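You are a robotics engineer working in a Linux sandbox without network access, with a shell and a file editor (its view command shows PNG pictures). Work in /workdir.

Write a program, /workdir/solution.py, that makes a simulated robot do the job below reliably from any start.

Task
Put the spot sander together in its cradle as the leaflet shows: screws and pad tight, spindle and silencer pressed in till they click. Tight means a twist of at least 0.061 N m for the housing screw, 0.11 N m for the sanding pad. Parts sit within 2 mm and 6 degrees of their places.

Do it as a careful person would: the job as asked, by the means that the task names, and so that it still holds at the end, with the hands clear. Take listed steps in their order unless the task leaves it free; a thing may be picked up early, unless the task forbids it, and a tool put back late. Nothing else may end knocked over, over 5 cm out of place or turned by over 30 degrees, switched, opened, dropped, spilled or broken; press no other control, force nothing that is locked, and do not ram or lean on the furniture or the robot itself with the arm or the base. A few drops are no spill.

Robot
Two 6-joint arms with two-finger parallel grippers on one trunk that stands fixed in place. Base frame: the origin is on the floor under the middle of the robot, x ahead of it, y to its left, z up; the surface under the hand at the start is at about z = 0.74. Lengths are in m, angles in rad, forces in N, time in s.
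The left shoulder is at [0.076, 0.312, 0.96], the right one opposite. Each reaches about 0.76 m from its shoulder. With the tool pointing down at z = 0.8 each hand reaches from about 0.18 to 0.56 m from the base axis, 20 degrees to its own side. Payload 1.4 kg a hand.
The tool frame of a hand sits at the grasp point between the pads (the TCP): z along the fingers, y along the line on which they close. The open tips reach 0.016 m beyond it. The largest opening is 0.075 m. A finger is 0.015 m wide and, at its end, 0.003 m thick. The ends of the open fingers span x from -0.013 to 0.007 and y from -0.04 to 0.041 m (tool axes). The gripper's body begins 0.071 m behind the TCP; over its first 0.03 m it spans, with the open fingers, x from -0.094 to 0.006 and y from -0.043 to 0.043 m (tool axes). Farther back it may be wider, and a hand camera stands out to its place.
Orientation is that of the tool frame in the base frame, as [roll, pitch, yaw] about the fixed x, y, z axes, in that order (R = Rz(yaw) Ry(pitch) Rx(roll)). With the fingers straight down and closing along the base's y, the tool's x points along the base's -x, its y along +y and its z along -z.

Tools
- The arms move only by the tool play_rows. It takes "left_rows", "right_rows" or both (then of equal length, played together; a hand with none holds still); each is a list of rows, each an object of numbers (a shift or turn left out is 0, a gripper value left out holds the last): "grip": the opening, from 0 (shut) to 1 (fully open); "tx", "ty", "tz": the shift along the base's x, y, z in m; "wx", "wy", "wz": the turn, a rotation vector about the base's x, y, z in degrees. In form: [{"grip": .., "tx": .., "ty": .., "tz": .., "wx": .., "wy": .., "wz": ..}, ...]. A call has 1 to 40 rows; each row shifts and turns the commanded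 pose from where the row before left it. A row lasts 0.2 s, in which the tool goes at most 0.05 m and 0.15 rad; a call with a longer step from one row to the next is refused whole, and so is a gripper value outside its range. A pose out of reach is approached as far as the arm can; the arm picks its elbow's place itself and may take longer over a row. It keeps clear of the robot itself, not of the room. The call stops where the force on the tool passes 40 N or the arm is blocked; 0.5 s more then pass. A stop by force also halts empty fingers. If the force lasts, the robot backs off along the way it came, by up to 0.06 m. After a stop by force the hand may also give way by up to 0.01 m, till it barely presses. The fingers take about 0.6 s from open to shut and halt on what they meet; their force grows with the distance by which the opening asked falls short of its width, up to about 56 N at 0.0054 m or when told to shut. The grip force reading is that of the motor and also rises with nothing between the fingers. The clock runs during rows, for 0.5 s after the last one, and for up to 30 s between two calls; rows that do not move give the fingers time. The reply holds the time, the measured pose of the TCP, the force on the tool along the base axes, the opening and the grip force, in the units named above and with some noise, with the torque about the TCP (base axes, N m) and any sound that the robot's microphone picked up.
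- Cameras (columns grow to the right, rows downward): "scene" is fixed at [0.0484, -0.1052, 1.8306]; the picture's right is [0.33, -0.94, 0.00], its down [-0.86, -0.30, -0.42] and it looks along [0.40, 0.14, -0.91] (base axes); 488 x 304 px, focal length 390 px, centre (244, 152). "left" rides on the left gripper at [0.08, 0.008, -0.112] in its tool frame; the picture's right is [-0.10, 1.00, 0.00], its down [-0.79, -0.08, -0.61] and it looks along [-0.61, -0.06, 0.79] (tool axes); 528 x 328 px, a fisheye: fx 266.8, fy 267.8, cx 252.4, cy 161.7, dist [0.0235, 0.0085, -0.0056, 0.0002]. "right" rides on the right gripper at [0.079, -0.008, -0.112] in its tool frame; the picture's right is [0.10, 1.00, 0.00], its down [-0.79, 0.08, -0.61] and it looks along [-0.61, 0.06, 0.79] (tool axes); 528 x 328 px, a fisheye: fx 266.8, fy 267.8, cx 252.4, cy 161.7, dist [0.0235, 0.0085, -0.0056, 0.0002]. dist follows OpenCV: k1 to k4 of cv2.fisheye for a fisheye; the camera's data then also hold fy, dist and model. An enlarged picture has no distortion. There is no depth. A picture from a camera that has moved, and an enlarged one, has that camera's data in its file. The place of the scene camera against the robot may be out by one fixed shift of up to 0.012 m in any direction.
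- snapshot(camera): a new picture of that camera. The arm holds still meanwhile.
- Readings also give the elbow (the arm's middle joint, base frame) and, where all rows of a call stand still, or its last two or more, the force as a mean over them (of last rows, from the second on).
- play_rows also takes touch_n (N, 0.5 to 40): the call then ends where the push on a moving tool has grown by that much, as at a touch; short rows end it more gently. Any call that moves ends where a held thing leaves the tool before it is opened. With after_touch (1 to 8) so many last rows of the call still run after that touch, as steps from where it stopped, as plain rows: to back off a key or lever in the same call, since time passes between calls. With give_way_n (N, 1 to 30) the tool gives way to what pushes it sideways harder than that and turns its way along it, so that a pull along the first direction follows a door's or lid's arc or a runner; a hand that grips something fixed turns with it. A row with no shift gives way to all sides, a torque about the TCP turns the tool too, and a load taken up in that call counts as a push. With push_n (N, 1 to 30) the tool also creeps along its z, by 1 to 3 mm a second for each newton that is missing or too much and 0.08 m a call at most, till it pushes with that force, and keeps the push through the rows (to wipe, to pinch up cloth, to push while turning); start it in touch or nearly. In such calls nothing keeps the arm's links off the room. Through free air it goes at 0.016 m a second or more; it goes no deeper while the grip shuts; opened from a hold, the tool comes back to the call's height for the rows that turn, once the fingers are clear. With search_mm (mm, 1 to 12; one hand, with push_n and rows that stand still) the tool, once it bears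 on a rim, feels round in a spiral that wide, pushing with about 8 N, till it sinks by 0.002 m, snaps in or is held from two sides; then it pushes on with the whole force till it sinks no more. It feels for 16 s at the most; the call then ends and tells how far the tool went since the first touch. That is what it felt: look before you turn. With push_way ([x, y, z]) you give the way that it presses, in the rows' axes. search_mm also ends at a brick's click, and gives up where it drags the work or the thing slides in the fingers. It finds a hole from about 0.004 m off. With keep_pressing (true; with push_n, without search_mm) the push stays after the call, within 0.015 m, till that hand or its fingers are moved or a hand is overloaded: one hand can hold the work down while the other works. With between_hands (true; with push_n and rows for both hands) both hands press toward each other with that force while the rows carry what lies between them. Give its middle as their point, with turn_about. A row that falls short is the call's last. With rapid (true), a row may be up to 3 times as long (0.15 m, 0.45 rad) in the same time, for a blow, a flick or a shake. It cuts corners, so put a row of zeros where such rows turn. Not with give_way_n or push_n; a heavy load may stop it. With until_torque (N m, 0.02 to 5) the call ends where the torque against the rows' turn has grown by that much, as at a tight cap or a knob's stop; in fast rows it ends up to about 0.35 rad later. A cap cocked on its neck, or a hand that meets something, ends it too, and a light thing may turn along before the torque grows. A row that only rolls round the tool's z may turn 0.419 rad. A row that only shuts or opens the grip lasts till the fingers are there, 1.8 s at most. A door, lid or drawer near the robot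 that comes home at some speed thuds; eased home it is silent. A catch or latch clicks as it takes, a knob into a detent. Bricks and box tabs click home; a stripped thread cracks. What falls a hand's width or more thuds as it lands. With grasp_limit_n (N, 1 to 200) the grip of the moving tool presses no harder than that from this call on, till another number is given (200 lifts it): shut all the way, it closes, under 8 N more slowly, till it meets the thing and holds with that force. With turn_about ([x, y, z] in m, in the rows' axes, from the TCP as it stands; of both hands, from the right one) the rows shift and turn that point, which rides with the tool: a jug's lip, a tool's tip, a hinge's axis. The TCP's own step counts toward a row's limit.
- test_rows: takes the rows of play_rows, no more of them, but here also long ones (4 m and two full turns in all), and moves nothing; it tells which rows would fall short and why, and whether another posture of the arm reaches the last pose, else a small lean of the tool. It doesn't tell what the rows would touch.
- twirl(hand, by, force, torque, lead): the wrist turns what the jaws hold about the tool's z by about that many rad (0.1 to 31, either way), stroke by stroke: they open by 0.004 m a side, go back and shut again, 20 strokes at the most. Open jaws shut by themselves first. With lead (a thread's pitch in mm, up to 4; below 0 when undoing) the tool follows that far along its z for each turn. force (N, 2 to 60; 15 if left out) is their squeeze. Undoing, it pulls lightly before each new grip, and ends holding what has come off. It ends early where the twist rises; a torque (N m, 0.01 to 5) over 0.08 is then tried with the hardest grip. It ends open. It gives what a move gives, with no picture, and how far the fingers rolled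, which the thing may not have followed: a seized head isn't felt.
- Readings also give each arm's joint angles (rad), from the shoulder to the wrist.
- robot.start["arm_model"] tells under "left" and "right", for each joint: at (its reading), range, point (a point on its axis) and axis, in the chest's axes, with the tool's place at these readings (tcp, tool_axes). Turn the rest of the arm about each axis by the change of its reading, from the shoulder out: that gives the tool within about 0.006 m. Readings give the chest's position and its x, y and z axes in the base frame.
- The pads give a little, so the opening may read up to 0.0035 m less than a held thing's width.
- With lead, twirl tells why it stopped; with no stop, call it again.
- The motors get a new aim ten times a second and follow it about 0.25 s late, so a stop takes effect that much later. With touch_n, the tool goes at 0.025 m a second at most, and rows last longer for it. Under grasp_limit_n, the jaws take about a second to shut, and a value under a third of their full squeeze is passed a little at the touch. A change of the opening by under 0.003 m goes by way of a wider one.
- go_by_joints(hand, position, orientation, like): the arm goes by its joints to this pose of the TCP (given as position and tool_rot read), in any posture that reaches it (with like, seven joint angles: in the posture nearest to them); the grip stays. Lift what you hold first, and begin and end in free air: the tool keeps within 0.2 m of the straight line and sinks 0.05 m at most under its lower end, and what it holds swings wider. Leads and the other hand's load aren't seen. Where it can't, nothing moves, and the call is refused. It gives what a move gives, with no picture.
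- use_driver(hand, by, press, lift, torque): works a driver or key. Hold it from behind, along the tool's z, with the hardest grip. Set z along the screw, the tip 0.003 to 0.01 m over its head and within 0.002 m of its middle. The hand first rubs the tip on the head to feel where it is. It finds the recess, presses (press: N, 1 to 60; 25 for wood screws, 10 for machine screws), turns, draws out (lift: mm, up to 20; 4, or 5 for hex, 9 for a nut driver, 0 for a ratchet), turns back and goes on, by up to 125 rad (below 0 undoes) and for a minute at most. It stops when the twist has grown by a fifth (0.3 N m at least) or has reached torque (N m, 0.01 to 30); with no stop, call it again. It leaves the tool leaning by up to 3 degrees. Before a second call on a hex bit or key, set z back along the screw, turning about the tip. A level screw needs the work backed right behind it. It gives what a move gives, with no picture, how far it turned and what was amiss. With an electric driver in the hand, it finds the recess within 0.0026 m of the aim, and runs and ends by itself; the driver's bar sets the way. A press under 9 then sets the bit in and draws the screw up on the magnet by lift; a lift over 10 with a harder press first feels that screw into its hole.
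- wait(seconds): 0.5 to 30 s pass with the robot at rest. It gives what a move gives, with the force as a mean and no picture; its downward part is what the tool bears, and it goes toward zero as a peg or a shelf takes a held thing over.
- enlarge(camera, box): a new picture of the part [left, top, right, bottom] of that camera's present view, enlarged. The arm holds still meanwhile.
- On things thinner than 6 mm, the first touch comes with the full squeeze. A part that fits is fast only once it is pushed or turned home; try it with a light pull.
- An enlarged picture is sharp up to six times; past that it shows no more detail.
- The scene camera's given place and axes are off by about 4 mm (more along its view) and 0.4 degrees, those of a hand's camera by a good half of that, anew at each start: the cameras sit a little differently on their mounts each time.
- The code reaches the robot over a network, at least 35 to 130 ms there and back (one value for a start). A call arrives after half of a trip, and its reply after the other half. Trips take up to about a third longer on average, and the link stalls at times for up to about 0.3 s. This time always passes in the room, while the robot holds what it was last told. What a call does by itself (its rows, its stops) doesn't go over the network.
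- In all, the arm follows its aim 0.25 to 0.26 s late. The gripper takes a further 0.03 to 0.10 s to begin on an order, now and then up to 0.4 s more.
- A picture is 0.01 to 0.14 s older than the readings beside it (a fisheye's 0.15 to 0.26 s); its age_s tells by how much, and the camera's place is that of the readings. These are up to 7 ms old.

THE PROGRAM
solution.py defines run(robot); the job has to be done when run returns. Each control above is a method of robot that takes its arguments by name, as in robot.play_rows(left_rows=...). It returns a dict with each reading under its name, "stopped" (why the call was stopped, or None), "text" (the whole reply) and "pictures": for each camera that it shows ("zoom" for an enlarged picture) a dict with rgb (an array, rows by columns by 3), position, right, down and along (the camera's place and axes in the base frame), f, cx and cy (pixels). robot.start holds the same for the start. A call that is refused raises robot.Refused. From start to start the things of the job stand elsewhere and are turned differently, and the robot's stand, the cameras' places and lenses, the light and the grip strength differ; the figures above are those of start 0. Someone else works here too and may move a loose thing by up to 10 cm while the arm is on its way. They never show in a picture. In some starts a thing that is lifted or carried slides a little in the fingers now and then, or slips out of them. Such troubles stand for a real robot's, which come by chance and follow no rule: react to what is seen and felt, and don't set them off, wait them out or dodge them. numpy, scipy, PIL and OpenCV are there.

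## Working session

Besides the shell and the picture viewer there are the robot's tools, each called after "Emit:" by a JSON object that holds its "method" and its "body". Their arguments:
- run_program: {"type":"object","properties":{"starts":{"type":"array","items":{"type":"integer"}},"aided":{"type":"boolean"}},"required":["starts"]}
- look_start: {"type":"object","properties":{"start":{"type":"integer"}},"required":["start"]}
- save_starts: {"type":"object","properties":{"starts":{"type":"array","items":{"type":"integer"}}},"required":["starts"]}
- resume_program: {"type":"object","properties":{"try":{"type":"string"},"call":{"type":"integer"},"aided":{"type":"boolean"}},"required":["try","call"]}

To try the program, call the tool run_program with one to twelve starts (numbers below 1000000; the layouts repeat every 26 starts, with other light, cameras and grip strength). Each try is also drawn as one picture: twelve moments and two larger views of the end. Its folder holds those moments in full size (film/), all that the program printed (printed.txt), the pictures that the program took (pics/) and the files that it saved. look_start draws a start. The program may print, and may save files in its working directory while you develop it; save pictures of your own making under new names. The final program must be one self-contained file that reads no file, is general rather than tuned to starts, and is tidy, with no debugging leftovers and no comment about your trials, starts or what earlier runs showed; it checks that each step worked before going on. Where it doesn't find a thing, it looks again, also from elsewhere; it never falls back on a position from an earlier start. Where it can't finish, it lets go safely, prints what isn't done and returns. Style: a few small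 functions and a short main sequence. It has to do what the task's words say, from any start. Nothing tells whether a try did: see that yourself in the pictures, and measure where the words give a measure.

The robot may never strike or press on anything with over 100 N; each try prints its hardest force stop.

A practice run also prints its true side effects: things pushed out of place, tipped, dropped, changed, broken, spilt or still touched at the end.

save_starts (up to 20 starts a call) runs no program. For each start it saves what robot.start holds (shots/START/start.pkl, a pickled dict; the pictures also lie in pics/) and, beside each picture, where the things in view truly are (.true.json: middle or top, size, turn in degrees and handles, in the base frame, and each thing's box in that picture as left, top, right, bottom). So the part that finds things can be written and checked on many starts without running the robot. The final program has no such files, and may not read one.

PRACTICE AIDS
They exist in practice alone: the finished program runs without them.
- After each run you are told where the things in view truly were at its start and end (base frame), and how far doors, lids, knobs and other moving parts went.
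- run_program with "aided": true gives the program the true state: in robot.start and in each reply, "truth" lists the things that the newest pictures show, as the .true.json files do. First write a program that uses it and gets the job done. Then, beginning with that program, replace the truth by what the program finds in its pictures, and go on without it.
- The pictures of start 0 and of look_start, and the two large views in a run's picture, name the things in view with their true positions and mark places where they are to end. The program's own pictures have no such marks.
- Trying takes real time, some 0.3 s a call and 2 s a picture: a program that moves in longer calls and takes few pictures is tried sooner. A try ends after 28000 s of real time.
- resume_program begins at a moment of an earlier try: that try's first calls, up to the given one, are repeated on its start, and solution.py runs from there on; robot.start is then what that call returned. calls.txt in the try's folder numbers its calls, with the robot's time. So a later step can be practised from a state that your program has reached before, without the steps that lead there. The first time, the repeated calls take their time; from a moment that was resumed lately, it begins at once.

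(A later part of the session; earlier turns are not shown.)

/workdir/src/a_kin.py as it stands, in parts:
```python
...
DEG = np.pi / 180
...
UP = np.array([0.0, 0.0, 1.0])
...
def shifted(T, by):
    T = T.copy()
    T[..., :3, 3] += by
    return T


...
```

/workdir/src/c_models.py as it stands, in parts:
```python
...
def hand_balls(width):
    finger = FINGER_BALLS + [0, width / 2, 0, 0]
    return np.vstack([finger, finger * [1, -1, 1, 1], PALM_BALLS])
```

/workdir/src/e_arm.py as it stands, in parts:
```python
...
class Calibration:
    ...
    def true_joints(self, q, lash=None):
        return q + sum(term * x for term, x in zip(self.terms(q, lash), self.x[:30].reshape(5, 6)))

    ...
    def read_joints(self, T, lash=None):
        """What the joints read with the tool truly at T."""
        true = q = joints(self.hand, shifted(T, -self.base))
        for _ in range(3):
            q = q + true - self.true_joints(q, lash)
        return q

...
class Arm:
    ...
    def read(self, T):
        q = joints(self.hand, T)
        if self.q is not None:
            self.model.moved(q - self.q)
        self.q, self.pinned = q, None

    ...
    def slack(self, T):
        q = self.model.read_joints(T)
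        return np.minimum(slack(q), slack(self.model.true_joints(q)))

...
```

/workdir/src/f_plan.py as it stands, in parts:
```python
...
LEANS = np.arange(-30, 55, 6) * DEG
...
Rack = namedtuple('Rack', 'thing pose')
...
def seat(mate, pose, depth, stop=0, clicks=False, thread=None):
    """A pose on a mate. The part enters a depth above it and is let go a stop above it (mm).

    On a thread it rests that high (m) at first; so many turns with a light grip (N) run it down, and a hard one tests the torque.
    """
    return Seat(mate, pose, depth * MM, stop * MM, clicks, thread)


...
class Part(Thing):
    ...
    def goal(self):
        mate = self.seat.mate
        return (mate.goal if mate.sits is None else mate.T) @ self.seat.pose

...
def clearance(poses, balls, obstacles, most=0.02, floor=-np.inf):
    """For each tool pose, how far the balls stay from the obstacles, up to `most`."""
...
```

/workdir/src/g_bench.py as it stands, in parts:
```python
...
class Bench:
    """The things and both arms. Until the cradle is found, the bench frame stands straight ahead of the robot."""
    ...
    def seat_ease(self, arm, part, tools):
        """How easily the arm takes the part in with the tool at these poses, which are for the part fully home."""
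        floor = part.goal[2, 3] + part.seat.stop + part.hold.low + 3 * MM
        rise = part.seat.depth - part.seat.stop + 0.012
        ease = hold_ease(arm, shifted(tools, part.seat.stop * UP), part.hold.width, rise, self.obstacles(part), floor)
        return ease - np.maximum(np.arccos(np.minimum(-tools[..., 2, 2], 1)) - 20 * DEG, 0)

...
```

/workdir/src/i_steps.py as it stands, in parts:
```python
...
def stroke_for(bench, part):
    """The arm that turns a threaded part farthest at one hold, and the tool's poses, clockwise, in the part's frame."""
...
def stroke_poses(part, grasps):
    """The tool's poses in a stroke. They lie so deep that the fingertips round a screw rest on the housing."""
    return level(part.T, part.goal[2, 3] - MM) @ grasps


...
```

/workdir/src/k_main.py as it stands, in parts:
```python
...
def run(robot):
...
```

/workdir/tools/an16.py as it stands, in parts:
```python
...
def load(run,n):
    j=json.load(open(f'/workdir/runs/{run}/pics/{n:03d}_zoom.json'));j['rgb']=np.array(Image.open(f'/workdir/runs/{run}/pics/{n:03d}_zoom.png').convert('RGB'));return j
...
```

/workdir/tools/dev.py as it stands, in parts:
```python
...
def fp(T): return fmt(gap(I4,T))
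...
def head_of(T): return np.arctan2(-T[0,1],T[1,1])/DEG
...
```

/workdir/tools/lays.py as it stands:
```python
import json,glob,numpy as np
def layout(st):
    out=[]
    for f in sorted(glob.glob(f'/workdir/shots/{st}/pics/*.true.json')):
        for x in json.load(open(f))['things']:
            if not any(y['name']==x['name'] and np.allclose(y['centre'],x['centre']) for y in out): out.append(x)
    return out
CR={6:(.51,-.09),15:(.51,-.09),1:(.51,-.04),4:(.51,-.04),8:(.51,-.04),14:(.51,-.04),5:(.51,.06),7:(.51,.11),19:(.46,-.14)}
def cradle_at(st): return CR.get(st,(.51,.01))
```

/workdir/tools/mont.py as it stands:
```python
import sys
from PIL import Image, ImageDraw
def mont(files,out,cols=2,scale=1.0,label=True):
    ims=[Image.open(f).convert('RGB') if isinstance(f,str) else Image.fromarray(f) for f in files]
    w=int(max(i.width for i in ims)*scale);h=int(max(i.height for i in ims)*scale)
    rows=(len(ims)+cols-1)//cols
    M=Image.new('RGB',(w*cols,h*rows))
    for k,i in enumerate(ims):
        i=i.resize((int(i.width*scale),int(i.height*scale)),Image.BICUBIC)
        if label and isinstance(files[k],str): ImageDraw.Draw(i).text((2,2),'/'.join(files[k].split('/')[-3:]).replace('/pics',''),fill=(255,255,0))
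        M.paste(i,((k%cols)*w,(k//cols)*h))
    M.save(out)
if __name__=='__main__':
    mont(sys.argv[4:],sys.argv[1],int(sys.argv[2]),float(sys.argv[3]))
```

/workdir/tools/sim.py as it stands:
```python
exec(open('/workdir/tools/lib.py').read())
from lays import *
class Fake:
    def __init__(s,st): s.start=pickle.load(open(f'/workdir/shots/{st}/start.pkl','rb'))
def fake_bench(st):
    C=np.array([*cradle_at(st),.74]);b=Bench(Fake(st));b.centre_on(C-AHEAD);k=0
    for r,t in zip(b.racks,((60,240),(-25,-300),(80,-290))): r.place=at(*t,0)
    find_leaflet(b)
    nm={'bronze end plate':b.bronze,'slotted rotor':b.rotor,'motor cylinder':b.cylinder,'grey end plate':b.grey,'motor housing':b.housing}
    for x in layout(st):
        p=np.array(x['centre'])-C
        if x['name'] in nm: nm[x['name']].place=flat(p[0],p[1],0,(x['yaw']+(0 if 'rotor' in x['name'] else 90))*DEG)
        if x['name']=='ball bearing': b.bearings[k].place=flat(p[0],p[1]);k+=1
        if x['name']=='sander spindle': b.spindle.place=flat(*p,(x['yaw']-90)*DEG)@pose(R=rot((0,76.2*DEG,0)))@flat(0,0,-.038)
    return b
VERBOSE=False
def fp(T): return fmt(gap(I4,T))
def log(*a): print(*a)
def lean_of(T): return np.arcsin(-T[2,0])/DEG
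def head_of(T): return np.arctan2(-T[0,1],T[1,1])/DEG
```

```bash
cd /workdir && awk '$1>=690 && $1<=742' runs/024_start16/log.txt | cut -c1-330 | grep -v TRUE | head -48
```

```text
691    held [0.87] [2.6 0.8 1.3 -0.4 -0.1 0.3]
691    better place [(np.float64(0.4408750318530025), np.int64(88)), (np.float64(0.4426039638214165), np.int64(87)), (np.float64(0.4377186066181299), np.int64(114)), (np.float64(0.31916965647488893), np.int64(44)), (np.float64(0.44238426878773407), np.int64(32)), (np.float64(0.4415635591735869), np.int64(33)), (np.float64(0.3365
696 ##### spindle left ease 0.32 direct True lean 42.0
699    see SPINDLE 0.45 234 [-2.2 -13.4 -2.8 8.0 -0.6 1.5]
699    see SPINDLE 0.49 235 [-1.0 -12.9 2.3 8.1 -0.3 -4.0]
699    see SPINDLE 0.39 199 [4.7 -12.9 6.7 7.8 -0.8 7.2]
699    see SPINDLE 0.27 233 [-8.7 -14.3 1.3 0.8 0.1 -1.8]
699    see SPINDLE 0.23 230 [4.6 -14.7 -0.4 0.4 -0.1 1.5]
699 TROUBLE the spindle is not where it was
706    found 0 spindle 0.93 [-187.8 206.9 4.9 60.6 58.0 -77.3]
706 ##### spindle left ease 0.32 direct False lean 42.0
709    located [0.3 6.4 0.4 -0.2 0.0 -0.1]
712    width 38.6 in hand err [0.2 0.0 -0.3]
714    held [0.76] [0.4 0.8 -2.2 0.0 0.2 0.2]
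714    better place [(np.float64(0.5091796591512515), np.int64(95)), (np.float64(0.38653318991660446), np.int64(93)), (np.float64(0.5076657884003536), np.int64(71)), (np.float64(0.47664684438568883), np.int64(171)), (np.float64(0.4767819931742714), np.int64(139)), (np.float64(0.47869844641545034), np.int64(156)), (np.float64(0.0
719 ##### spindle left ease 0.32 direct True lean 42.0
722    see SPINDLE 0.44 176 [8.7 -17.0 -6.0 -1.7 0.1 6.2]
722    see SPINDLE 0.56 178 [12.1 -11.2 4.9 8.3 0.8 3.0]
722    see SPINDLE 0.23 213 [8.4 -15.9 -16.2 2.1 -0.4 3.0]
722    located [16.9 -14.4 0.2 -0.1 0.0 10.4]
722 ##### spindle left ease 0.29 direct True lean 42.0
724    located [0.0 1.7 -0.0 0.0 0.0 -0.1]
727    width 38.9 in hand err [0.4 0.0 -0.4]
729    held [0.69] [0.2 -0.0 -1.3 -0.2 -0.3 0.1]
729    seat ease 0.25 heading -36.37 lean 41.74
730   ! left hand out of reach, approached as far as the arm can: row 13 (row 13: joint 4 at its end (1 is at the shoulder); short by 0.011 m and 0.0 rad)
730    resync [323.9 -186.4 -28.0 -68.9 -34.8 38.5]
731   ! left hand out of reach, approached as far as the arm can: row 7 (row 7: the arm would meet the robot's body; short by 0.005 m and 0.017 rad) | the left upper arm leant on something, up to 9 N
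732   ! left hand out of reach, approached as far as the arm can: row 1 (row 1: the arm would meet the robot's body; short by 0.02 m and 0.087 rad) | the left upper arm leant on something, up to 5 N
732 TROUBLE the left arm does not get there
733   ! left hand out of reach, approached as far as the arm can: row 1 (row 1: the arm would meet the robot's body; short by 0.008 m and 0.017 rad) | the left upper arm leant on something, up to 5 N
734   ! left hand out of reach, approached as far as the arm can: row 1 (row 1: the arm would meet the robot's body; short by 0.006 m and 0.017 rad) | the left upper arm leant on something, up to 5 N
735   ! left hand out of reach, approached as far as the arm can: row 1 (row 1: the arm would meet the robot's body; short by 0.005 m and 0.017 rad) | the left upper arm leant on something, up to 5 N
735    better place [(np.float64(0.4010609740187741), np.int64(154)), (np.float64(0.39693558272471485), np.int64(68)), (np.float64(0.395767463770221), np.int64(40)), (np.float64(0.39204325626670644), np.int64(76)), (np.float64(0.3915128878369456), np.int64(174)), (np.float64(0.39039634268232815), np.int64(185)), (np.float64(0.38
736   ! left hand out of reach, approached as far as the arm can: row 1 (row 1: the arm would meet the robot's body; short by 0.034 m and 0.0 rad) | the left upper arm leant on something, up to 5 N
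736    resync [251.9 31.8 -125.1 -11.7 -7.1 41.0]
737   ! left hand out of reach, approached as far as the arm can: row 1 (row 1: joint 4 at its end (1 is at the shoulder); short by 0.003 m and 0.0 rad) | the left upper arm leant on something, up to 6 N
738   ! left hand out of reach, approached as far as the arm can: row 3 (row 3: the arm would meet the robot's body; short by 0.022 m and 0.07 rad)
738 TROUBLE the left arm does not get there
739   ! left hand out of reach, approached as far as the arm can: row 5 (row 5: joint 4 at its end (1 is at the shoulder); short by 0.004 m and 0.0 rad)
740   ! left hand out of reach, approached as far as the arm can: row 2 (row 2: joint 4 at its end (1 is at the shoulder); short by 0.006 m and 0.017 rad)
740    better place [(np.float64(0.40095820445263947), np.int64(154)), (np.float64(0.39653646424090566), np.int64(68)), (np.float64(0.3956646942040863), np.int64(40)), (np.float64(0.3919404867005718), np.int64(76)), (np.float64(0.3911137693531363), np.int64(174)), (np.float64(0.3902935731161935), np.int64(185)), (np.float64(0.38
741   ! left hand out of reach, approached as far as the arm can: row 1 (row 1: the arm would meet the robot's body; short by 0.014 m and 0.017 rad)
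741    resync [273.2 83.7 -117.8 -10.3 -15.5 30.2]
742   ! left hand out of reach, approached as far as the arm can: row 1 (row 1: joint 4 at its end (1 is at the shoulder); short by 0.011 m and 0.017 rad)
```

```bash
cd /workdir && awk '$1>=738 && $1<=770' runs/024_start5/log.txt | cut -c1-330 | grep -v TRUE | head -32
```

```text
739 ##### spindle right ease 0.32 direct True lean 42.0
741    located [-4.3 -2.7 -0.1 -0.0 0.0 -1.4]
744    width 38.5 in hand err [0.2 -0.0 1.0]
746    held [0.77] [-0.7 -0.3 -0.4 0.3 -0.0 -0.1]
746    seat ease 0.25 heading 40.06 lean 41.89
747   ! right hand out of reach, approached as far as the arm can: row 11 (row 11: joint 4 at its end (1 is at the shoulder); short by 0.027 m and 0.0 rad)
747    resync [274.7 296.4 -2.6 63.7 -43.8 -26.4]
748   ! right hand out of reach, approached as far as the arm can: row 7 (row 7: the arm would meet the robot's body; short by 0.007 m and 0.017 rad)
749   ! right hand out of reach, approached as far as the arm can: row 1 (row 1: the arm would meet the robot's body; short by 0.027 m and 0.105 rad)
749 TROUBLE the right arm does not get there
750   ! right hand out of reach, approached as far as the arm can: row 1 (row 1: the arm would meet the robot's body; short by 0.007 m and 0.017 rad)
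751   ! right hand out of reach, approached as far as the arm can: row 1 (row 1: the arm would meet the robot's body; short by 0.006 m and 0.017 rad)
752   ! right hand out of reach, approached as far as the arm can: row 1 (row 1: the arm would meet the robot's body; short by 0.007 m and 0.017 rad)
752    better place [(np.float64(0.40071924061138436), np.int64(60)), (np.float64(0.405674330448634), np.int64(59)), (np.float64(0.3927798004034942), np.int64(42)), (np.float64(0.3895457685650099), np.int64(62)), (np.float64(0.38590013746029195), np.int64(33)), (np.float64(0.38218058009592293), np.int64(19)), (np.float64(0.37903
753   ! right hand out of reach, approached as far as the arm can: row 1 (row 1: the arm would meet the robot's body; short by 0.026 m and 0.052 rad)
753    resync [195.2 119.6 -111.8 18.4 -13.6 -13.7]
754   ! right hand out of reach, approached as far as the arm can: row 1 (row 1: the arm would meet the robot's body; short by 0.017 m and 0.035 rad)
755   ! right hand out of reach, approached as far as the arm can: row 1 (row 1: the arm would meet the robot's body; short by 0.036 m and 0.07 rad)
755 TROUBLE the right arm does not get there
756   ! right hand out of reach, approached as far as the arm can: row 1 (row 1: the arm would meet the robot's body; short by 0.006 m and 0.017 rad)
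757   ! right hand out of reach, approached as far as the arm can: row 1 (row 1: the arm would meet the robot's body; short by 0.008 m and 0.0 rad)
757    better place [(np.float64(0.40071924153764593), np.int64(60)), (np.float64(0.40567433137489556), np.int64(59)), (np.float64(0.39277980132975576), np.int64(42)), (np.float64(0.3895457694912715), np.int64(62)), (np.float64(0.3859001383865535), np.int64(33)), (np.float64(0.38218058102218455), np.int64(19)), (np.float64(0.379
758   ! right hand out of reach, approached as far as the arm can: row 1 (row 1: the arm would meet the robot's body; short by 0.018 m and 0.035 rad)
758    resync [194.6 118.1 -113.8 19.2 -14.6 -13.8]
759   ! right hand out of reach, approached as far as the arm can: row 1 (row 1: the arm would meet the robot's body; short by 0.012 m and 0.017 rad)
760   ! right hand out of reach, approached as far as the arm can: row 1 (row 1: the arm would meet the robot's body; short by 0.029 m and 0.052 rad)
760 TROUBLE the right arm does not get there
761   ! right hand out of reach, approached as far as the arm can: row 2 (row 2: the arm would meet the robot's body; short by 0.008 m and 0.017 rad)
762   ! right hand out of reach, approached as far as the arm can: row 1 (row 1: the arm would meet the robot's body; short by 0.008 m and 0.0 rad)
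762    better place [(np.float64(0.4007192434956976), np.int64(60)), (np.float64(0.4056743333329473), np.int64(59)), (np.float64(0.3927798032878075), np.int64(42)), (np.float64(0.38954577144932323), np.int64(62)), (np.float64(0.3859001403446052), np.int64(33)), (np.float64(0.38218058298023627), np.int64(19)), (np.float64(0.37903
763   ! right hand out of reach, approached as far as the arm can: row 2 (row 2: the arm would meet the robot's body; short by 0.02 m and 0.052 rad)
763    resync [186.6 94.6 -110.0 16.0 -17.4 -13.7]
```

```bash
cd /workdir && cat src/a_kin.py | sed -n 1,140p; head -c 600 runs/024_start16/calls.txt; echo; grep -n '^730\|^ *730' runs/024_start16/calls.txt | head -2 | cut -c1-1500; ls runs/024_start16 | grep -v '^o0\|^s_\|^top'
```

```text
from collections import namedtuple
from contextlib import suppress
from functools import partial

import numpy as np
import cv2
from scipy.linalg import block_diag
from scipy.spatial import ConvexHull
from scipy.spatial.transform import Rotation

MM = 0.001
DEG = np.pi / 180
TABLE = 0.74
UP = np.array([0.0, 0.0, 1.0])


# ---------------------------------------------------------------- poses

def pose(p=(0, 0, 0), R=np.eye(3)):
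    T = np.eye(4)
    T[:3, :3], T[:3, 3] = R, p
    return T


def rot(v):
    return cv2.Rodrigues(np.asarray(v, float))[0]


def rotvec(R):
    return Rotation.from_matrix(R[:3, :3]).as_rotvec()


def flat(x=0.0, y=0.0, z=0.0, yaw=0.0):
    return pose((x, y, z), rot((0, 0, yaw)))


def inv(T):
    return pose(-T[:3, :3].T @ T[:3, 3], T[:3, :3].T)


def carry(T, points):
    """Points in the frame of a pose, or of each of many poses, as points in the outer frame."""
    return np.asarray(points) @ T[..., :3, :3].swapaxes(-1, -2) + (T[:3, 3] if T.ndim == 2 else T[..., None, :3, 3])


def shifted(T, by):
    T = T.copy()
    T[..., :3, 3] += by
    return T


def nudged(T, d):
    """T shifted by d[:3] and turned about its own origin by d[3:]."""
    return pose(T[:3, 3] + d[:3], rot(d[3:]) @ T[:3, :3])


def turned(T, about, angle):
    """T turned about the upright through a point."""
    return flat(*about[:2], yaw=angle) @ flat(*-about[:2]) @ T


def gap(A, B):
    """The nudge that takes A to B."""
    return np.r_[B[:3, 3] - A[:3, 3], rotvec(B[:3, :3] @ A[:3, :3].T)]


def yaw_of(T):
    return np.arctan2(T[1, 0] - T[0, 1], T[0, 0] + T[1, 1])


def wrap(a, period=2 * np.pi):
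    return (a + period / 2) % period - period / 2


def unit(v):
    return v / np.maximum(np.linalg.norm(v, axis=-1, keepdims=True), 1e-12)


def tool(p, heading, lean):
    """Fingers down and closing level, their tips leant forward toward the heading."""
    return pose(p, rot((0, 0, heading)) @ rot((0, np.pi - lean, 0)))


# ---------------------------------------------------------------- the arm's linkage

SHOULDER = {'left': np.array([0.06, 0.3, 0.96]), 'right': np.array([0.06, -0.3, 0.96])}
UPPER, FORE, FORE_BEND, WRIST = 0.264, np.hypot(0.245, 0.06), np.arctan2(0.06, 0.245), 0.074
TCP_FROM_WRIST = np.array([0.044, 0.0, 0.1663])
LOW = np.array([-2.5, -1.535, 0.52, -1.535, -1.535, -2.059])
HIGH = np.array([2.5, 2.059, 3.054, 1.535, 1.535, 2.059])


def linkage(hand, q):
    """Tool pose, and a point and the axis of each joint."""
    R = rot((0, 0, q[0]))
    across = R[:, 1]
    shoulder = SHOULDER[hand] + 0.02 * R[:, 0]
    elbow = shoulder + R @ [UPPER * np.sin(q[1]), 0, UPPER * np.cos(q[1])]
    slope = q[1] + q[2] - np.pi / 2
    fore = elbow + R @ [FORE * np.cos(slope - FORE_BEND), 0, -FORE * np.sin(slope - FORE_BEND)]
    R = R @ rot((0, slope + q[3], 0))
    wrist, swing = fore + WRIST * R[:, 0], R[:, 2]
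    R = R @ rot((0, 0, q[4])) @ rot((0, np.pi / 2, 0)) @ rot((0, 0, q[5]))
    points = np.array([SHOULDER[hand], shoulder, elbow, fore, wrist, wrist])
    axes = np.array([UP, across, across, across, swing, R[:, 2]])
    return pose(wrist + R @ TCP_FROM_WRIST, R), points, axes


def forward(hand, q):
    return linkage(hand, q)[0]


def joints(hand, T):
    """Joint angles for tool poses; out of reach, the elbow's angle comes out under its range."""
    R = T[..., :3, :3]
    w = np.moveaxis(T[..., :3, 3] - R @ TCP_FROM_WRIST - SHOULDER[hand], -1, 0)
    turn = np.arctan2(w[1], w[0])
    c, s = np.cos(turn)[..., None], np.sin(turn)[..., None]
    ahead, aside = c * R[..., 0, :] + s * R[..., 1, :], c * R[..., 1, :] - s * R[..., 0, :]
    pitch, swing = np.arctan2(-R[..., 2, 2], ahead[..., 2]), np.arcsin(np.clip(aside[..., 2], -1, 1))
    out, up = np.hypot(w[0], w[1]) - 0.02 - WRIST * np.cos(pitch), w[2] + WRIST * np.sin(pitch)
    cos = (out ** 2 + up ** 2 - UPPER ** 2 - FORE ** 2) / (2 * UPPER * FORE)
    bend = np.where(cos <= 1, np.arccos(np.clip(cos, -1, 1)), 1 - cos)
    lift = np.arctan2(out, up) - np.arctan2(FORE * np.sin(bend), UPPER + FORE * np.cos(bend))
    elbow = bend + FORE_BEND
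    return np.stack([turn, lift, elbow, pitch + np.pi / 2 - lift - elbow, swing, np.arctan2(aside[..., 0], aside[..., 1])], -1)


def levers(q):
    """About how far out from each joint the weight beyond it hangs."""
    slope = q[..., 1] + q[..., 2] - np.pi / 2
    wrist = 0.12 * np.cos(slope + q[..., 3])
    elbow = wrist + FORE * np.cos(slope - FORE_BEND)
    none = 0 * wrist
    return np.stack([none, elbow + UPPER * np.sin(q[..., 1]), elbow, wrist, 0.05 * np.sin(q[..., 4]), none], -1)


def slack(q):
    """How far the nearest joint is from its end; negative out of reach."""
    return np.minimum(q - LOW, HIGH - q).min(-1)
1 0.6 s enlarge
2 3.2 s play_rows
3 3.3 s enlarge
4 5.1 s play_rows
5 5.2 s enlarge
6 8.2 s play_rows
7 8.2 s enlarge
8 11.3 s play_rows
9 14.3 s play_rows
10 14.3 s enlarge
11 17.4 s play_rows
12 19.0 s play_rows
13 19.0 s enlarge
14 19.2 s enlarge
15 19.2 s enlarge
16 19.3 s enlarge
17 32.0 s play_rows
18 32.0 s enlarge
19 32.2 s enlarge
20 32.2 s enlarge
21 32.3 s enlarge
22 43.8 s play_rows
23 45.4 s play_rows
24 45.5 s enlarge
25 45.6 s enlarge
26 45.6 s enlarge
27 45.7 s enlarge
28 56.8 s play_rows
29 56.8 s enlarge
30 56.9 s enlarge
31 57.0 s enlarge
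32 57.1 s enlarge
33 59.6 s play_row
730:730 1337.1 s play_rows
calls.txt
data.pkl
film
film.png
log.txt
pics
printed.txt
solution.py
```

```bash
cd /workdir && grep -h '  ! ' runs/024_*/log.txt | sed 's/^[0-9]* *! //; s/[0-9.]\+/N/g' | cut -c1-170 | tr '|' '\n' | sed 's/^ *//; s/ *$//; s/left\|right/X/g' | sort | uniq -c | sort -rn | head -30; for s in 0 1 3 5 6 7 11 13 16 17 18; do echo -n "$s: "; awk '/=====/{k=$3} /out of reach/{c[k]++} END{for(i in c) printf "%s:%s ", i, c[i]; print ""}' runs/024_start$s/log.txt; done
```

```text
     94 stopped in row N (X hand): the torque grew by the amount asked; the commanded pose is now the measured one
     51 X hand out of reach, approached as far as the arm can: row N (row N: the arm would meet the robot's body; short by N m and N rad)
     29 X hand out of reach, approached as far as the arm can: row N (row N: joint N at its end (N is at the shoulder); short by N m and N rad)
     19 stopped in row N (X hand): the held thing X the tool; the commanded pose is now the measured one
     18 heard: snap
      7 the X upper arm leant on somethi
      6 stopped in row N (X hand): the arm was blocked (hand on something outside); the commanded pose is now the measured one
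      4 stopped in row N (X hand):
      2 the X upper arm leant on s
      2 stopped in row N (X hand): the force on the tool passed its limit at N N (the readings are from after the stop); the commanded pose is now the measured one
      2 X hand out of reach, approached as far as the arm can: row N (row N: the arm can't take that pose from this posture; short by N m and N rad)
      1 the X forearm leant on something, up to N N
      1 stopped in row N (X hand): the arm was blocked (forearm on something outside); the commanded pose is now the measured
0: 
1: 
3: 
5: 19:20 
6: 22:1 
7: 14:2 16:4 19:20 
11: 19:2 
13: 19:2 
16: 19:27 
17: 19:2 
18: 19:2 
```

```bash
cd /workdir && for s in 11 13 17 18 6; do echo "-- $s"; grep -B2 -A2 'out of reach' runs/024_start$s/log.txt | grep -v 'better\|TRUE' | cut -c1-230; done; sed -n '728,733p' runs/024_start16/calls.txt
```

```text
-- 11
827    held [0.7] [-0.4 -0.1 0.3 0.1 0.8 -0.2]
827    seat ease 0.22 heading 39.38 lean 42.66
828   ! right hand out of reach, approached as far as the arm can: row 12 (row 12: joint 4 at its end (1 is at the shoulder); short by 0.004 m and 0.0 rad)
828    resync [311.7 284.4 -33.6 57.3 -53.5 -13.9]
829   ! right hand out of reach, approached as far as the arm can: row 4 (row 4: the arm would meet the robot's body; short by 0.015 m and 0.052 rad)
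833    miss out 1.36 across 0.90 z -0.4 [0.17 0.31 0.19] False [-4.  7.  4. -4. -3. -2.]
835    miss out -0.06 across -0.34 z -0.5 [ 0.12 -0.09 -0.02] True [ 1. 13. -5.  4.  1. -1.]
-- 13
666    held [0.74] [1.2 -0.2 -1.2 0.0 0.2 0.1]
666    seat ease 0.23 heading -31.32 lean 42.49
667   ! left hand out of reach, approached as far as the arm can: row 12 (row 12: joint 4 at its end (1 is at the shoulder); short by 0.019 m and 0.0 rad)
667    resync [284.6 -152.7 -30.2 -76.5 -27.5 65.3]
668   ! left hand out of reach, approached as far as the arm can: row 1 (row 1: joint 4 at its end (1 is at the shoulder); short by 0.01 m and 0.035 rad)
672    miss out 3.78 across 2.72 z -0.4 [-0.18  0.58 -0.37] False [-4.  7.  4. -4. -3. -2.]
674    miss out -0.50 across -1.35 z -1.6 [ 0.13 -0.22 -0.05] False [  7.  23. -25.  15. -16.   5.]
-- 17
952    held [0.82] [0.2 -0.1 -0.2 0.3 0.1 -0.2]
952    seat ease 0.24 heading 34.83 lean 42.05
953   ! right hand out of reach, approached as far as the arm can: row 13 (row 13: joint 4 at its end (1 is at the shoulder); short by 0.006 m and 0.0 rad)
953    resync [318.1 228.0 -30.6 69.3 -39.0 -45.7]
954   ! right hand out of reach, approached as far as the arm can: row 4 (row 4: the arm would meet the robot's body; short by 0.012 m and 0.035 rad)
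958    miss out -2.17 across -2.31 z 0.1 [0.1  0.02 0.76] False [-4.  7.  4. -4. -3. -2.]
960    miss out 0.18 across 0.12 z -0.4 [ 0.37  0.18 -0.03] False [ -9.   1.  13.  -9.   3. -10.]
-- 18
808    held [0.76] [-1.0 1.3 -1.0 -0.4 0.5 0.3]
808    seat ease 0.23 heading 31.13 lean 42.21
809   ! right hand out of reach, approached as far as the arm can: row 13 (row 13: joint 4 at its end (1 is at the shoulder); short by 0.018 m and 0.0 rad)
809    resync [329.6 197.9 -21.1 74.8 -33.1 -59.4]
810   ! right hand out of reach, approached as far as the arm can: row 2 (row 2: joint 4 at its end (1 is at the shoulder); short by 0.019 m and 0.07 rad)
814    miss out 1.63 across -0.38 z -1.1 [0.34 0.13 0.41] False [-4.  7.  4. -4. -3. -2.]
816    miss out 0.24 across 0.15 z 1.0 [0.43 0.17 0.45] True [ 2. 12. -1. -2. -5. -4.]
-- 6
888    hard 0.0 True w 60.8 [ 3.02  0.56 -1.73]
890    resync [-1.0 1.5 1.7 0.1 0.1 -0.1]
891   ! right hand out of reach, approached as far as the arm can: row 1 (row 1: joint 4 at its end (1 is at the shoulder); short by 0.011 m and 0.0 rad)
893    see CRADLE 0.67 461 [3.0 1.0 1.8 0.0 0.1 -0.1]
893    see PAD 0.98 153 [-0.1 0.3 -0.1 1.1 -0.4 0.1]
728 1333.7 s play_rows
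729 1333.7 s enlarge
730 1337.1 s play_rows
731 1339.1 s play_rows
732 1339.9 s play_rows
733 1340.7 s play_rows
```

```bash
cd /workdir && awk '$1>=520 && $1<=812' runs/024_start7/log.txt | grep -v 'TRUE\|better' | cut -c1-200 | awk '{if($2=="miss"){n++; if(n%4) next} print}' | sed -n '1,12p;60,175p'
```

```text
527    miss out 14.03 across 1.38 z -1.6 [-0.29  0.23  0.09] True [ -3.  31. -41.  18.  -2.  -3.]
535    down 0 out 12.88 across 0.83 in by 2.6 [-0.21  0.18 -0.05]
537    down 1 out 13.21 across 0.78 in by 15.3 [ 0.37 -0.45 -0.02]
539    down 2 out 11.89 across 2.61 in by 6.0 [ 0.28  0.11 -0.12]
542    miss out 14.93 across 1.41 z 6.8 [ 0.21 -0.01 -0.1 ] True [ -3.  32. -41.  15.  -2.  -2.]
550    miss out 14.80 across 0.87 z -1.7 [-0.45  0.24 -0.06] True [ -4.  30. -41.  18.  -2.  -2.]
556    down 0 out 10.07 across 2.24 in by 2.6 [-0.18  0.37  0.17]
561    miss out 15.53 across 2.76 z -0.6 [-0.28  0.4   0.1 ] True [ -3.  31. -41.  18.  -2.  -3.]
569    miss out 15.73 across 3.25 z -1.7 [-0.32  0.65  0.28] True [ -4.  31. -41.  19.  -2.  -2.]
573    down 0 out 14.42 across 0.73 in by 4.4 [-0.19 -0.07 -0.1 ]
575    down 1 out 10.73 across 0.60 in by 11.9 [-0.21 -0.06 -0.13]
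577    down 2 out 8.48 across 1.95 in by 6.2 [-0.25  0.71 -0.26]
764    seat ease 0.25 heading 41.33 lean 41.82
774    miss out 0.01 across 0.50 z 0.9 [-0.3   0.03  0.1 ] True [ -1.  13.   8. -11.  -5.  -3.]
780    down 0 out -1.13 across 0.05 in by 2.1 [-0.64  0.29 -0.14]
782    home 3.0 out -1.17 across 0.01 height 15.1 [-0.6   0.26 -0.38]
786    result 0.87 67 [-0.0 0.0 5.1 -0.2 -0.1 -0.0]
786 == saved 15 screw real 2409 sim 1122.6
786 ===== 16 tightening a screw
786 ##### screw down screw left 112 lean 6.0
790    result 0.91 62 [-0.0 0.0 5.0 -0.3 -0.2 0.0]
793    onto 28 [-0.5 -1.3 3.3 -0.2 -0.1 -0.1] w 7.1 height 5.0
794   ! stopped in row 17 (left hand): the arm was blocked (hand on something outside); the commanded pose is now the measured one
794    stroke 108 miss [-13.27  -6.9    7.08] z 5.5 w 17.0 stopped in row 17 (left hand): the arm was blocked (hand on 
795   ! left hand out of reach, approached as far as the arm can: row 7 (row 7: joint 6 at its end (1 is at the shoulder); short by 0.002 m and 0.087 rad) | stopped in row 8 (left hand): the arm was b
795 TROUBLE the left arm was stopped on its way
798    resync [1.8 2.8 5.2 -0.4 -1.5 -9.0]
801    result 0.83 64 [0.0 0.0 4.5 -0.1 0.1 0.0]
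801 ##### screw down screw left 112 lean 6.0
803    result 0.92 52 [-0.0 0.0 4.8 -0.1 -0.1 0.0]
806    onto 28 [-0.1 -0.8 3.9 -0.2 -0.3 -0.1] w 7.1 height 4.8
807   ! stopped in row 18 (left hand): the arm was blocked (hand on something outside); the commanded pose is now the measured one
807    stroke 108 miss [-12.94  -7.82   7.5 ] z 6.1 w 17.0 stopped in row 18 (left hand): the arm was blocked (hand on 
808   ! left hand out of reach, approached as far as the arm can: row 6 (row 6: joint 6 at its end (1 is at the shoulder); short by 0.002 m and 0.087 rad) | stopped in row 7 (left hand): the arm was b
808 TROUBLE the left arm was stopped on its way
811    resync [2.6 3.2 6.1 -0.4 -1.7 -9.5]
```

```bash
cd /workdir && awk '/===== 14/{p=1} p&&$1<=522' runs/024_start7/log.txt | grep -v 'TRUE\|better' | cut -c1-200 | head -60; echo ...; awk '$1>=583 && $1<=750' runs/024_start7/log.txt | grep -v 'TRUE\|better\| miss out\| down ' | cut -c1-200 | head -50; python3 - <<'E'
import pickle
s=pickle.load(open('/workdir/shots/7/start.pkl','rb'))
for h in ('left','right'):
    m=s['arm_model'][h]; js=m['joints'] if isinstance(m,dict) and 'joints' in m else m
    print([j['range'] for j in js])
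E
```

```text
431 ===== 14 fitting the screw
431 ##### screw right ease 0.76 direct True lean 30.0
434    in rack 0.88 [-0.0 0.1 0.0 0.1 -0.1 -0.0] [-24.9 -300.1 0.0 -0.1 0.0 -0.1]
434    located [0.2 -0.5 -0.0 0.1 -0.1 -0.1]
438    in rack 0.82 [0.0 -0.1 -0.0 0.9 1.0 -0.0] [-24.8 -299.0 0.0 -0.1 0.0 -0.1]
438    regrip 7.1 [-2.7 -1.4 -2.3 -1.2 -0.8 -0.1]
442    in rack 0.82 [-0.0 -0.0 -0.0 -0.1 0.1 0.0] [-25.1 -298.3 0.0 -0.1 -0.0 0.1]
442    width 7.1 in hand err [-0.8 0.0 0.4]
444    seat ease -inf heading -3.12 lean 27.96
445    resync [12.1 19.6 16.7 0.4 -0.1 -0.0]
450    miss out 15.03 across -3.78 z 4.5 [0.31 0.16 2.29] False [-4.  7.  4. -4. -3. -2.]
452    miss out 15.02 across 0.36 z -2.0 [-0.25  0.4   1.29] False [ -4.  29. -41.  18.  -4.   3.]
454    miss out 13.27 across -0.17 z -1.7 [-0.37  0.53  0.13] True [ -3.  30. -41.  19.  -4.  -1.]
456    miss out 15.02 across 0.21 z -2.2 [ 0.03  0.05 -0.03] True [ -3.  30. -41.  19.  -3.  -2.]
458    miss out 11.23 across 0.76 z -4.3 [-0.46  0.32 -0.01] True [ -3.  31. -41.  17.  -3.  -2.]
460    miss out 11.31 across 0.82 z -4.1 [-0.58  0.39 -0.04] True [ -3.  32. -41.  17.  -2.  -2.]
462    miss out 11.99 across 1.41 z -1.7 [-0.23  0.18  0.17] True [ -3.  32. -41.  19.  -2.  -2.]
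464    down 0 out 7.83 across 1.27 in by 2.3 [-0.29  0.4   0.28]
467    miss out 9.08 across 1.67 z -1.7 [-0.16  0.47 -0.12] True [ -4.  31. -41.  18.  -2.  -3.]
469    miss out 11.88 across 0.42 z -3.3 [-0.43  0.09  0.14] True [ -3.  32. -39.  16.  -1.  -3.]
471    miss out 11.13 across 1.97 z -1.8 [-0.01  0.01  0.06] True [ -4.  32. -41.  18.  -2.  -3.]
473    miss out 6.08 across 0.85 z -1.7 [-0.58  0.28 -0.04] True [ -4.  32. -40.  16.   1.  -3.]
475    miss out 15.10 across 1.04 z 5.9 [ 0.42 -0.53 -0.08] True [ -3.  32. -40.  16.  -1.  -1.]
477    miss out 11.28 across 0.78 z -3.3 [-0.37  0.18  0.04] True [ -3.  29. -41.  18.  -3.  -2.]
479    miss out 12.30 across 0.90 z -3.2 [-0.25 -0.02 -0.04] True [ -3.  31. -41.  17.  -2.  -2.]
481    down 0 out 3.54 across 0.52 in by 0.3 [-0.8   0.34  0.03]
483    down 1 out 4.21 across 0.57 in by 0.6 [-0.71  0.28  0.01]
485    down 2 out 10.79 across 3.02 in by 10.0 [ 0.36  0.08 -0.39]
488    miss out 6.88 across 2.52 z -4.9 [-0.72  0.87  0.26] True [ -4.  31. -41.  18.  -2.  -2.]
490    miss out 11.41 across 1.53 z -1.2 [-0.05 -0.1  -0.03] True [ -4.  32. -40.  15.  -1.  -3.]
492    miss out 11.84 across 1.51 z -3.0 [-0.32  0.4  -0.12] True [ -4.  32. -39.  17.   0.  -3.]
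494    miss out 12.56 across 1.09 z -1.1 [-0.1  -0.02 -0.16] True [ -3.  31. -41.  17.  -2.  -2.]
496    miss out 13.77 across 1.73 z -2.4 [-0.33  0.36  0.13] True [ -3.  32. -41.  18.  -1.  -2.]
498    miss out 12.40 across 1.30 z -1.5 [-0.37  0.29  0.21] True [ -4.  31. -41.  19.  -2.  -2.]
500    miss out 14.36 across 1.10 z 0.9 [-0.05 -0.02  0.09] True [ -4.  30. -41.  18.  -2.  -3.]
502    down 0 out 10.74 across 1.21 in by 1.4 [-0.29  0.28  0.03]
504    miss out 14.60 across 1.73 z -6.3 [-0.6   0.63  0.15] True [ -3.  30. -41.  17.  -2.  -3.]
506    miss out 15.22 across 1.24 z -5.3 [-0.66  0.53 -0.06] True [ -4.  31. -41.  17.  -2.  -3.]
508    miss out 16.73 across 0.85 z -1.2 [-0.09 -0.34  0.03] True [ -4.  31. -41.  18.  -2.  -2.]
510    miss out 12.59 across 1.70 z -2.6 [-0.48  0.51  0.11] True [ -4.  31. -41.  18.  -2.  -2.]
512    miss out 15.97 across 1.27 z -3.3 [-0.2   0.09 -0.12] True [ -3.  31. -41.  18.  -2.  -3.]
514    miss out 14.76 across 1.34 z -2.9 [-0.73  0.55  0.12] True [ -4.  31. -41.  18.  -2.  -2.]
516    miss out 14.27 across 2.26 z -4.5 [-0.38  0.74  0.13] True [ -3.  30. -41.  19.  -2.  -3.]
518    down 0 out 12.89 across 1.48 in by 2.3 [-0.1   0.16  0.09]
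521    miss out 14.23 across 1.65 z -1.9 [-0.39  0.28 -0.01] True [ -4.  31. -41.  18.  -3.  -2.]
...
595 TROUBLE the screw does not go in
596    seat ease -inf heading 1.61 lean 26.89
597   ! right hand out of reach, approached as far as the arm can: row 1 (row 1: the arm can't take that pose from this posture; short by 0.011 m and 0.0 rad)
597    resync [24.4 30.2 -47.1 -0.6 0.6 0.0]
598   ! right hand out of reach, approached as far as the arm can: row 1 (row 1: the arm can't take that pose from this posture; short by 0.011 m and 0.0 rad)
734 TROUBLE the screw does not go in
735    seat ease -inf heading 1.57 lean 21.36
736    resync [39.4 36.6 12.2 -0.0 0.7 0.0]
738 TROUBLE the right arm does not get there
739    seat ease -inf heading 1.57 lean 21.36
740    resync [34.4 36.3 15.2 -0.2 0.4 0.4]
742 TROUBLE the right arm does not get there
743    seat ease -inf heading 1.57 lean 21.36
744    resync [31.9 35.2 12.1 0.2 0.2 0.1]
746 TROUBLE the right arm does not get there
746 FAILED 14 the right arm does not get there Traceback (most recent call last):
  File "<stdin>", line 5, in <module>
TypeError: string indices must be integers, not 'str'
```

```bash
cd /workdir && cat tools/lib.py | head -30; cat > tools/ld.py <<'E'
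exec(open('/workdir/tools/sim.py').read())
import glob
def load(run,k):
    st=pickle.load(open(sorted(glob.glob(f'/workdir/runs/{run}/s_*_{k:02d}_*.pkl'))[0],'rb'));n=int(run.split('start')[1])
    b=Bench(Fake(n));th=b.fixtures+b.parts;b.C=st['C']
    for a,d in zip(b.arms,st['arms']):
        a.model.__dict__.update(d.pop('model'));a.__dict__.update(d)
        if a.held is not None: a.held=th[a.held]
    for p,d in zip(th,st['things']):
        p.place,p.sits,p.rack=d['place'],d['sits'],d['rack'] and Rack(th[d['rack'][0]],d['rack'][1])
        if d['pose'] is not None: p.seat=p.seat._replace(pose=d['pose'])
    return b
E
cat > /tmp/a.py <<'E'
exec(open('/workdir/tools/ld.py').read())
s=pickle.load(open('/workdir/shots/7/start.pkl','rb'))
m=s['arm_model'];print(type(m['left']),str(m['left'])[:900])
b=load('024_start7',13);p=b.screws[1]
for arm in b.arms:
    E=b.seat_ease(arm,p,p.goal@p.grasps);R=np.minimum(arm.slack(shifted(p.goal@p.grasps,p.seat.stop*UP)),arm.slack(shifted(p.goal@p.grasps,(p.seat.depth+.012)*UP))+.02)
    print(arm.hand,[(round(l/DEG),round(e.max(),2),int((e>-9).sum()),round(r.max(),2)) for l,e,r in zip(LEANS,E,R) if l>0])
E
python3 /tmp/a.py
```

```text
import sys,pickle,glob,time,json
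sys.path[:0]=['/workdir/tools']
from mont import mont
for f in sorted(glob.glob('/workdir/src/[a-y]_*.py')): exec(compile(open(f).read(),f,'exec'))
np.set_printoptions(precision=2,suppress=True,linewidth=200)
def draw(view,items,scale=1):
    im=cv2.resize(view.rgb,None,fx=scale,fy=scale,interpolation=cv2.INTER_CUBIC)
    for group,T in items:
        s=view.edges(group,T)
        if len(s)<1: continue
        uv,n,sg=view.project(s,T);o,c=view.nearest_edges(uv,n,sg,2)
        for p,oo in zip((uv+.5)*scale-.5,o):
            cv2.circle(im,(int(p[0]*16),int(p[1]*16)),14,(0,255,0) if abs(oo)<1 else (255,0,255),-1,cv2.LINE_AA,4)
    return im
def readpose(r,h): return pose(r[h+'_position'],Rotation.from_euler('xyz',r[h+'_tool_rot']).as_matrix())
I4=np.eye(4)
def fmt(d): return '['+' '.join('%.2f'%x for x in np.r_[d[:3]/MM,d[3:]/DEG])+']'
def bundle(make,par,items,iters=6,reach=(6,4,3,3,2,2),free=None):
    """items: list of [view,T]; make(par)->group; refine par and T's"""
    names=[k for k in par if free is None or k in free]
    for it in range(iters):
        g=make(par);gs=[make({**par,k:par[k]+1e-3}) for k in names]
        H=np.eye(len(names))*.05;b=np.zeros(len(names))
        for item in items:
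            v,T=item
            T=item[1]=fit([v],g,T,doubt(20,10),(reach[it],2,2)).T
            def allpts(g):
                out=[]
                for sh,at in g:
                    P,D,dk=sh.outline(carry(inv(T@at),v.T[:3,3]));out.append(np.stack([carry(at,P),D@at[:3,:3].T,dk@at[:3,:3].T],1))
<class 'dict'> {'at': [-0.74962, 0.05672, 0.0, 1.70815, 1.37026, 1.58162, -0.74456], 'range': [[-2.58309, 3.01942], [-1.53589, 2.05949], [0.0, 0.0], [0.03491, 3.05433], [-1.53589, 1.53589], [0.03491, 3.10669], [-2.05949, 2.05949]], 'point': [[0.06, 0.3, -0.0409], [0.0747, 0.3136, 0.0], [0.0747, 0.3136, 0.0], [0.0856, 0.3238, 0.2636], [0.2701, 0.4955, 0.2752], [0.2993, 0.5227, 0.2015], [0.2703, 0.4963, 0.1659]], 'axis': [[0.0, 0.0, -1.0], [-0.6813, 0.732, 0.0], [0.0, 0.0, 0.0], [-0.6813, 0.732, 0.0], [-0.6813, 0.732, 0.0], [0.732, 0.6813, 0.0065], [0.0026, -0.0124, 0.9999]], 'slides': [False, False, False, False, False, False, False], 'tcp': [0.226, 0.4977, 0.035], 'tool_axes': [[-1.0, -0.005, 0.0025], [-0.005, 0.9999, 0.0124], [-0.0026, 0.0124, -0.9999]]}
left [(6, np.float64(0.13), 36, np.float64(0.07)), (12, np.float64(1.0), 47, np.float64(0.32)), (18, np.float64(0.93), 45, np.float64(0.54)), (24, np.float64(0.78), 44, np.float64(0.74)), (30, np.float64(0.6), 43, np.float64(0.93)), (36, np.float64(0.43), 43, np.float64(1.12)), (42, np.float64(0.25), 42, np.float64(1.18)), (48, np.float64(0.07), 42, np.float64(1.08)), (54, np.float64(-0.11), 41, np.float64(0.99))]
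right [(6, np.float64(-inf), 0, np.float64(-0.72)), (12, np.float64(-inf), 0, np.float64(-0.8)), (18, np.float64(-inf), 0, np.float64(-0.58)), (24, np.float64(-inf), 0, np.float64(-0.36)), (30, np.float64(0.6), 12, np.float64(0.21)), (36, np.float64(0.43), 23, np.float64(0.55)), (42, np.float64(0.25), 27, np.float64(0.78)), (48, np.float64(0.07), 30, np.float64(0.97)), (54, np.float64(-0.11), 32, np.float64(1.13))]
```

```bash
cd /workdir && ls runs/024_start7/film | head -20; grep ' leaflet 0' runs/024_start7/log.txt; ls runs/024_start7/o07[89]* runs/024_start7/o080*; cat > /tmp/a.py <<'E'
exec(open('/workdir/tools/ld.py').read())
b=load('024_start7',15);p=b.screws[0]
arm,g=stroke_for(b,p);P=stroke_poses(p,g)
print(arm.hand,fp(b.leaflet.T))
for T in P[::4]:
    print(round(head_of(T)),arm.model.true_joints(arm.model.read_joints(T)),arm.model.read_joints(T),[ (t.name,round(clearance(T[None],hand_balls(.017),[(t.shape,t.T)],.05)[0]*1e3)) for t in b.fixtures+b.parts if t.T is not None and clearance(T[None],hand_balls(.017),[(t.shape,t.T)],.05)[0]<.03 and t in b.fixtures])
E
python3 /tmp/a.py; sed -n 95,147p src/c_models.py
```

```text
00_0s.png
01_61s.png
02_114s.png
03_229s.png
04_352s.png
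05_539s.png
06_746s.png
07_921s.png
08_1135s.png
09_1554s.png
10_1915s.png
11_2352s.png
1 leaflet 0.38 [191.0 -41.0 0.0 0.0 0.0 3.7]
runs/024_start7/o0780_CRADLE.jpg
runs/024_start7/o0780_SCREW.jpg
runs/024_start7/o0782_CRADLE.jpg
runs/024_start7/o0782_SCREW.jpg
runs/024_start7/o0786_CRADLE.jpg
runs/024_start7/o0786_SCREW.jpg
runs/024_start7/o0790_CRADLE.jpg
runs/024_start7/o0790_SCREW.jpg
runs/024_start7/o0801_CRADLE.jpg
runs/024_start7/o0801_SCREW.jpg
runs/024_start7/o0803_CRADLE.jpg
runs/024_start7/o0803_SCREW.jpg
left [191.00 -41.00 0.00 0.00 0.00 3.72]
96 [-0.27  0.95  0.99  1.24  0.1  -1.95] [-0.28  0.95  1.    1.3   0.1  -2.  ] []
80 [-0.27  0.98  0.94  1.24  0.1  -1.67] [-0.27  0.98  0.95  1.29  0.11 -1.71] []
64 [-0.27  1.01  0.88  1.23  0.1  -1.39] [-0.27  1.01  0.89  1.29  0.11 -1.43] []
48 [-0.27  1.04  0.82  1.23  0.09 -1.11] [-0.28  1.04  0.83  1.29  0.1  -1.15] []
32 [-0.28  1.07  0.76  1.24  0.08 -0.84] [-0.29  1.07  0.77  1.3   0.08 -0.88] []
16 [-0.29  1.1   0.71  1.25  0.06 -0.57] [-0.3   1.1   0.72  1.3   0.06 -0.61] []
0 [-0.31  1.12  0.67  1.25  0.03 -0.3 ] [-0.31  1.12  0.68  1.31  0.04 -0.34] []

# ---------------------------------------------------------------- the hand, in the tool frame

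FINGER_SECTIONS = np.array([(16, 5.6, -4.5, 2.2), (3, 6.9, -14.6, 4.6), (-12, 7.6, -26, 7), (-25, 8.2, -37, 11.5),
                            (-45, 9.2, -58, 19), (-60, 10, -94, 23)])


def finger_shape(side):
    """A finger with its pad at y = 0. A section is its z, the x of its two edges and its thickness."""
    s = Shape(1)
    corners = np.array([[(x, y * side, z) for x in (front, back) for y in (0, thick)] for z, front, back, thick in FINGER_SECTIONS])
    for a, b in zip(corners, corners[1:]):
        s.hull(np.vstack([a, b]))
    outer = np.array([(6.3, 3.18, 14.8), (6.9, 4.88, 3), (7.3, 6.05, -5), (7.6, 6.92, -12), (8.2, 11.45, -25)])
    inner = np.array([(5.6, 0.53, 16), (-4.5, 0.16, 16), (-23, 0.16, -8), (-36, 0.96, -25)])
    for points, dark in ((outer * (1, side, 1), -side), (inner * (1, side, 1), side)):
            s.line(a, b, (0, dark, 0))
    for _ in range(3):
        s.line((5.6, 0.3 * side, 16), (5.6, 1.3 * side, 16), -UP)
    return s


FINGERS = {side: finger_shape(side) for side in (-1, 1)}
PALM = Shape().box((112, 100), -78, -56, (-40, 0), edges='').disc(32, -200, -78, (-44, 0), rims=(), wall=False)
CAMERA = Shape().box((110, 40), -136, -102, (48, 0), edges='')
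LINK = Shape().disc(55, -50, 50)


def fingers(width):
    return [(FINGERS[side], flat(y=side * width / 2)) for side in (-1, 1)]


def finger_balls():
    """Balls (x, y, z, radius) that fill the finger on the +y side."""
    balls = []
    for z in (15, 13, 10.5, 8, 5, 2, -1, -4, -8, -12, -17, -22, -28, -35, -43, -52):
        front, back, thick = (np.interp(-z, -FINGER_SECTIONS[:, 0], FINGER_SECTIONS[:, k]) for k in (1, 2, 3))
        r = min(thick / 2, 5)
        for y in {r, thick - r}:
            balls += [(x, y, z, r) for x in np.linspace(front - r, back + r, int((front - back) / max(2.2, 1.3 * r)) + 1)]
    return np.array(balls) * MM


FINGER_BALLS = finger_balls()
PALM_BALLS = np.array([(x, y, -68, 12) for x in range(0, -91, -15) for y in range(-48, 49, 16)]
                      + [(x, 0, -122, 10) for x in range(-5, 76, 10)] + [(85, y, -118, 16) for y in (-8, 8)]
                      + [(-44, 0, z, 40) for z in (-110, -140, -170, -200)]) * MM


def hand_balls(width):
    finger = FINGER_BALLS + [0, width / 2, 0, 0]
    return np.vstack([finger, finger * [1, -1, 1, 1], PALM_BALLS])
```

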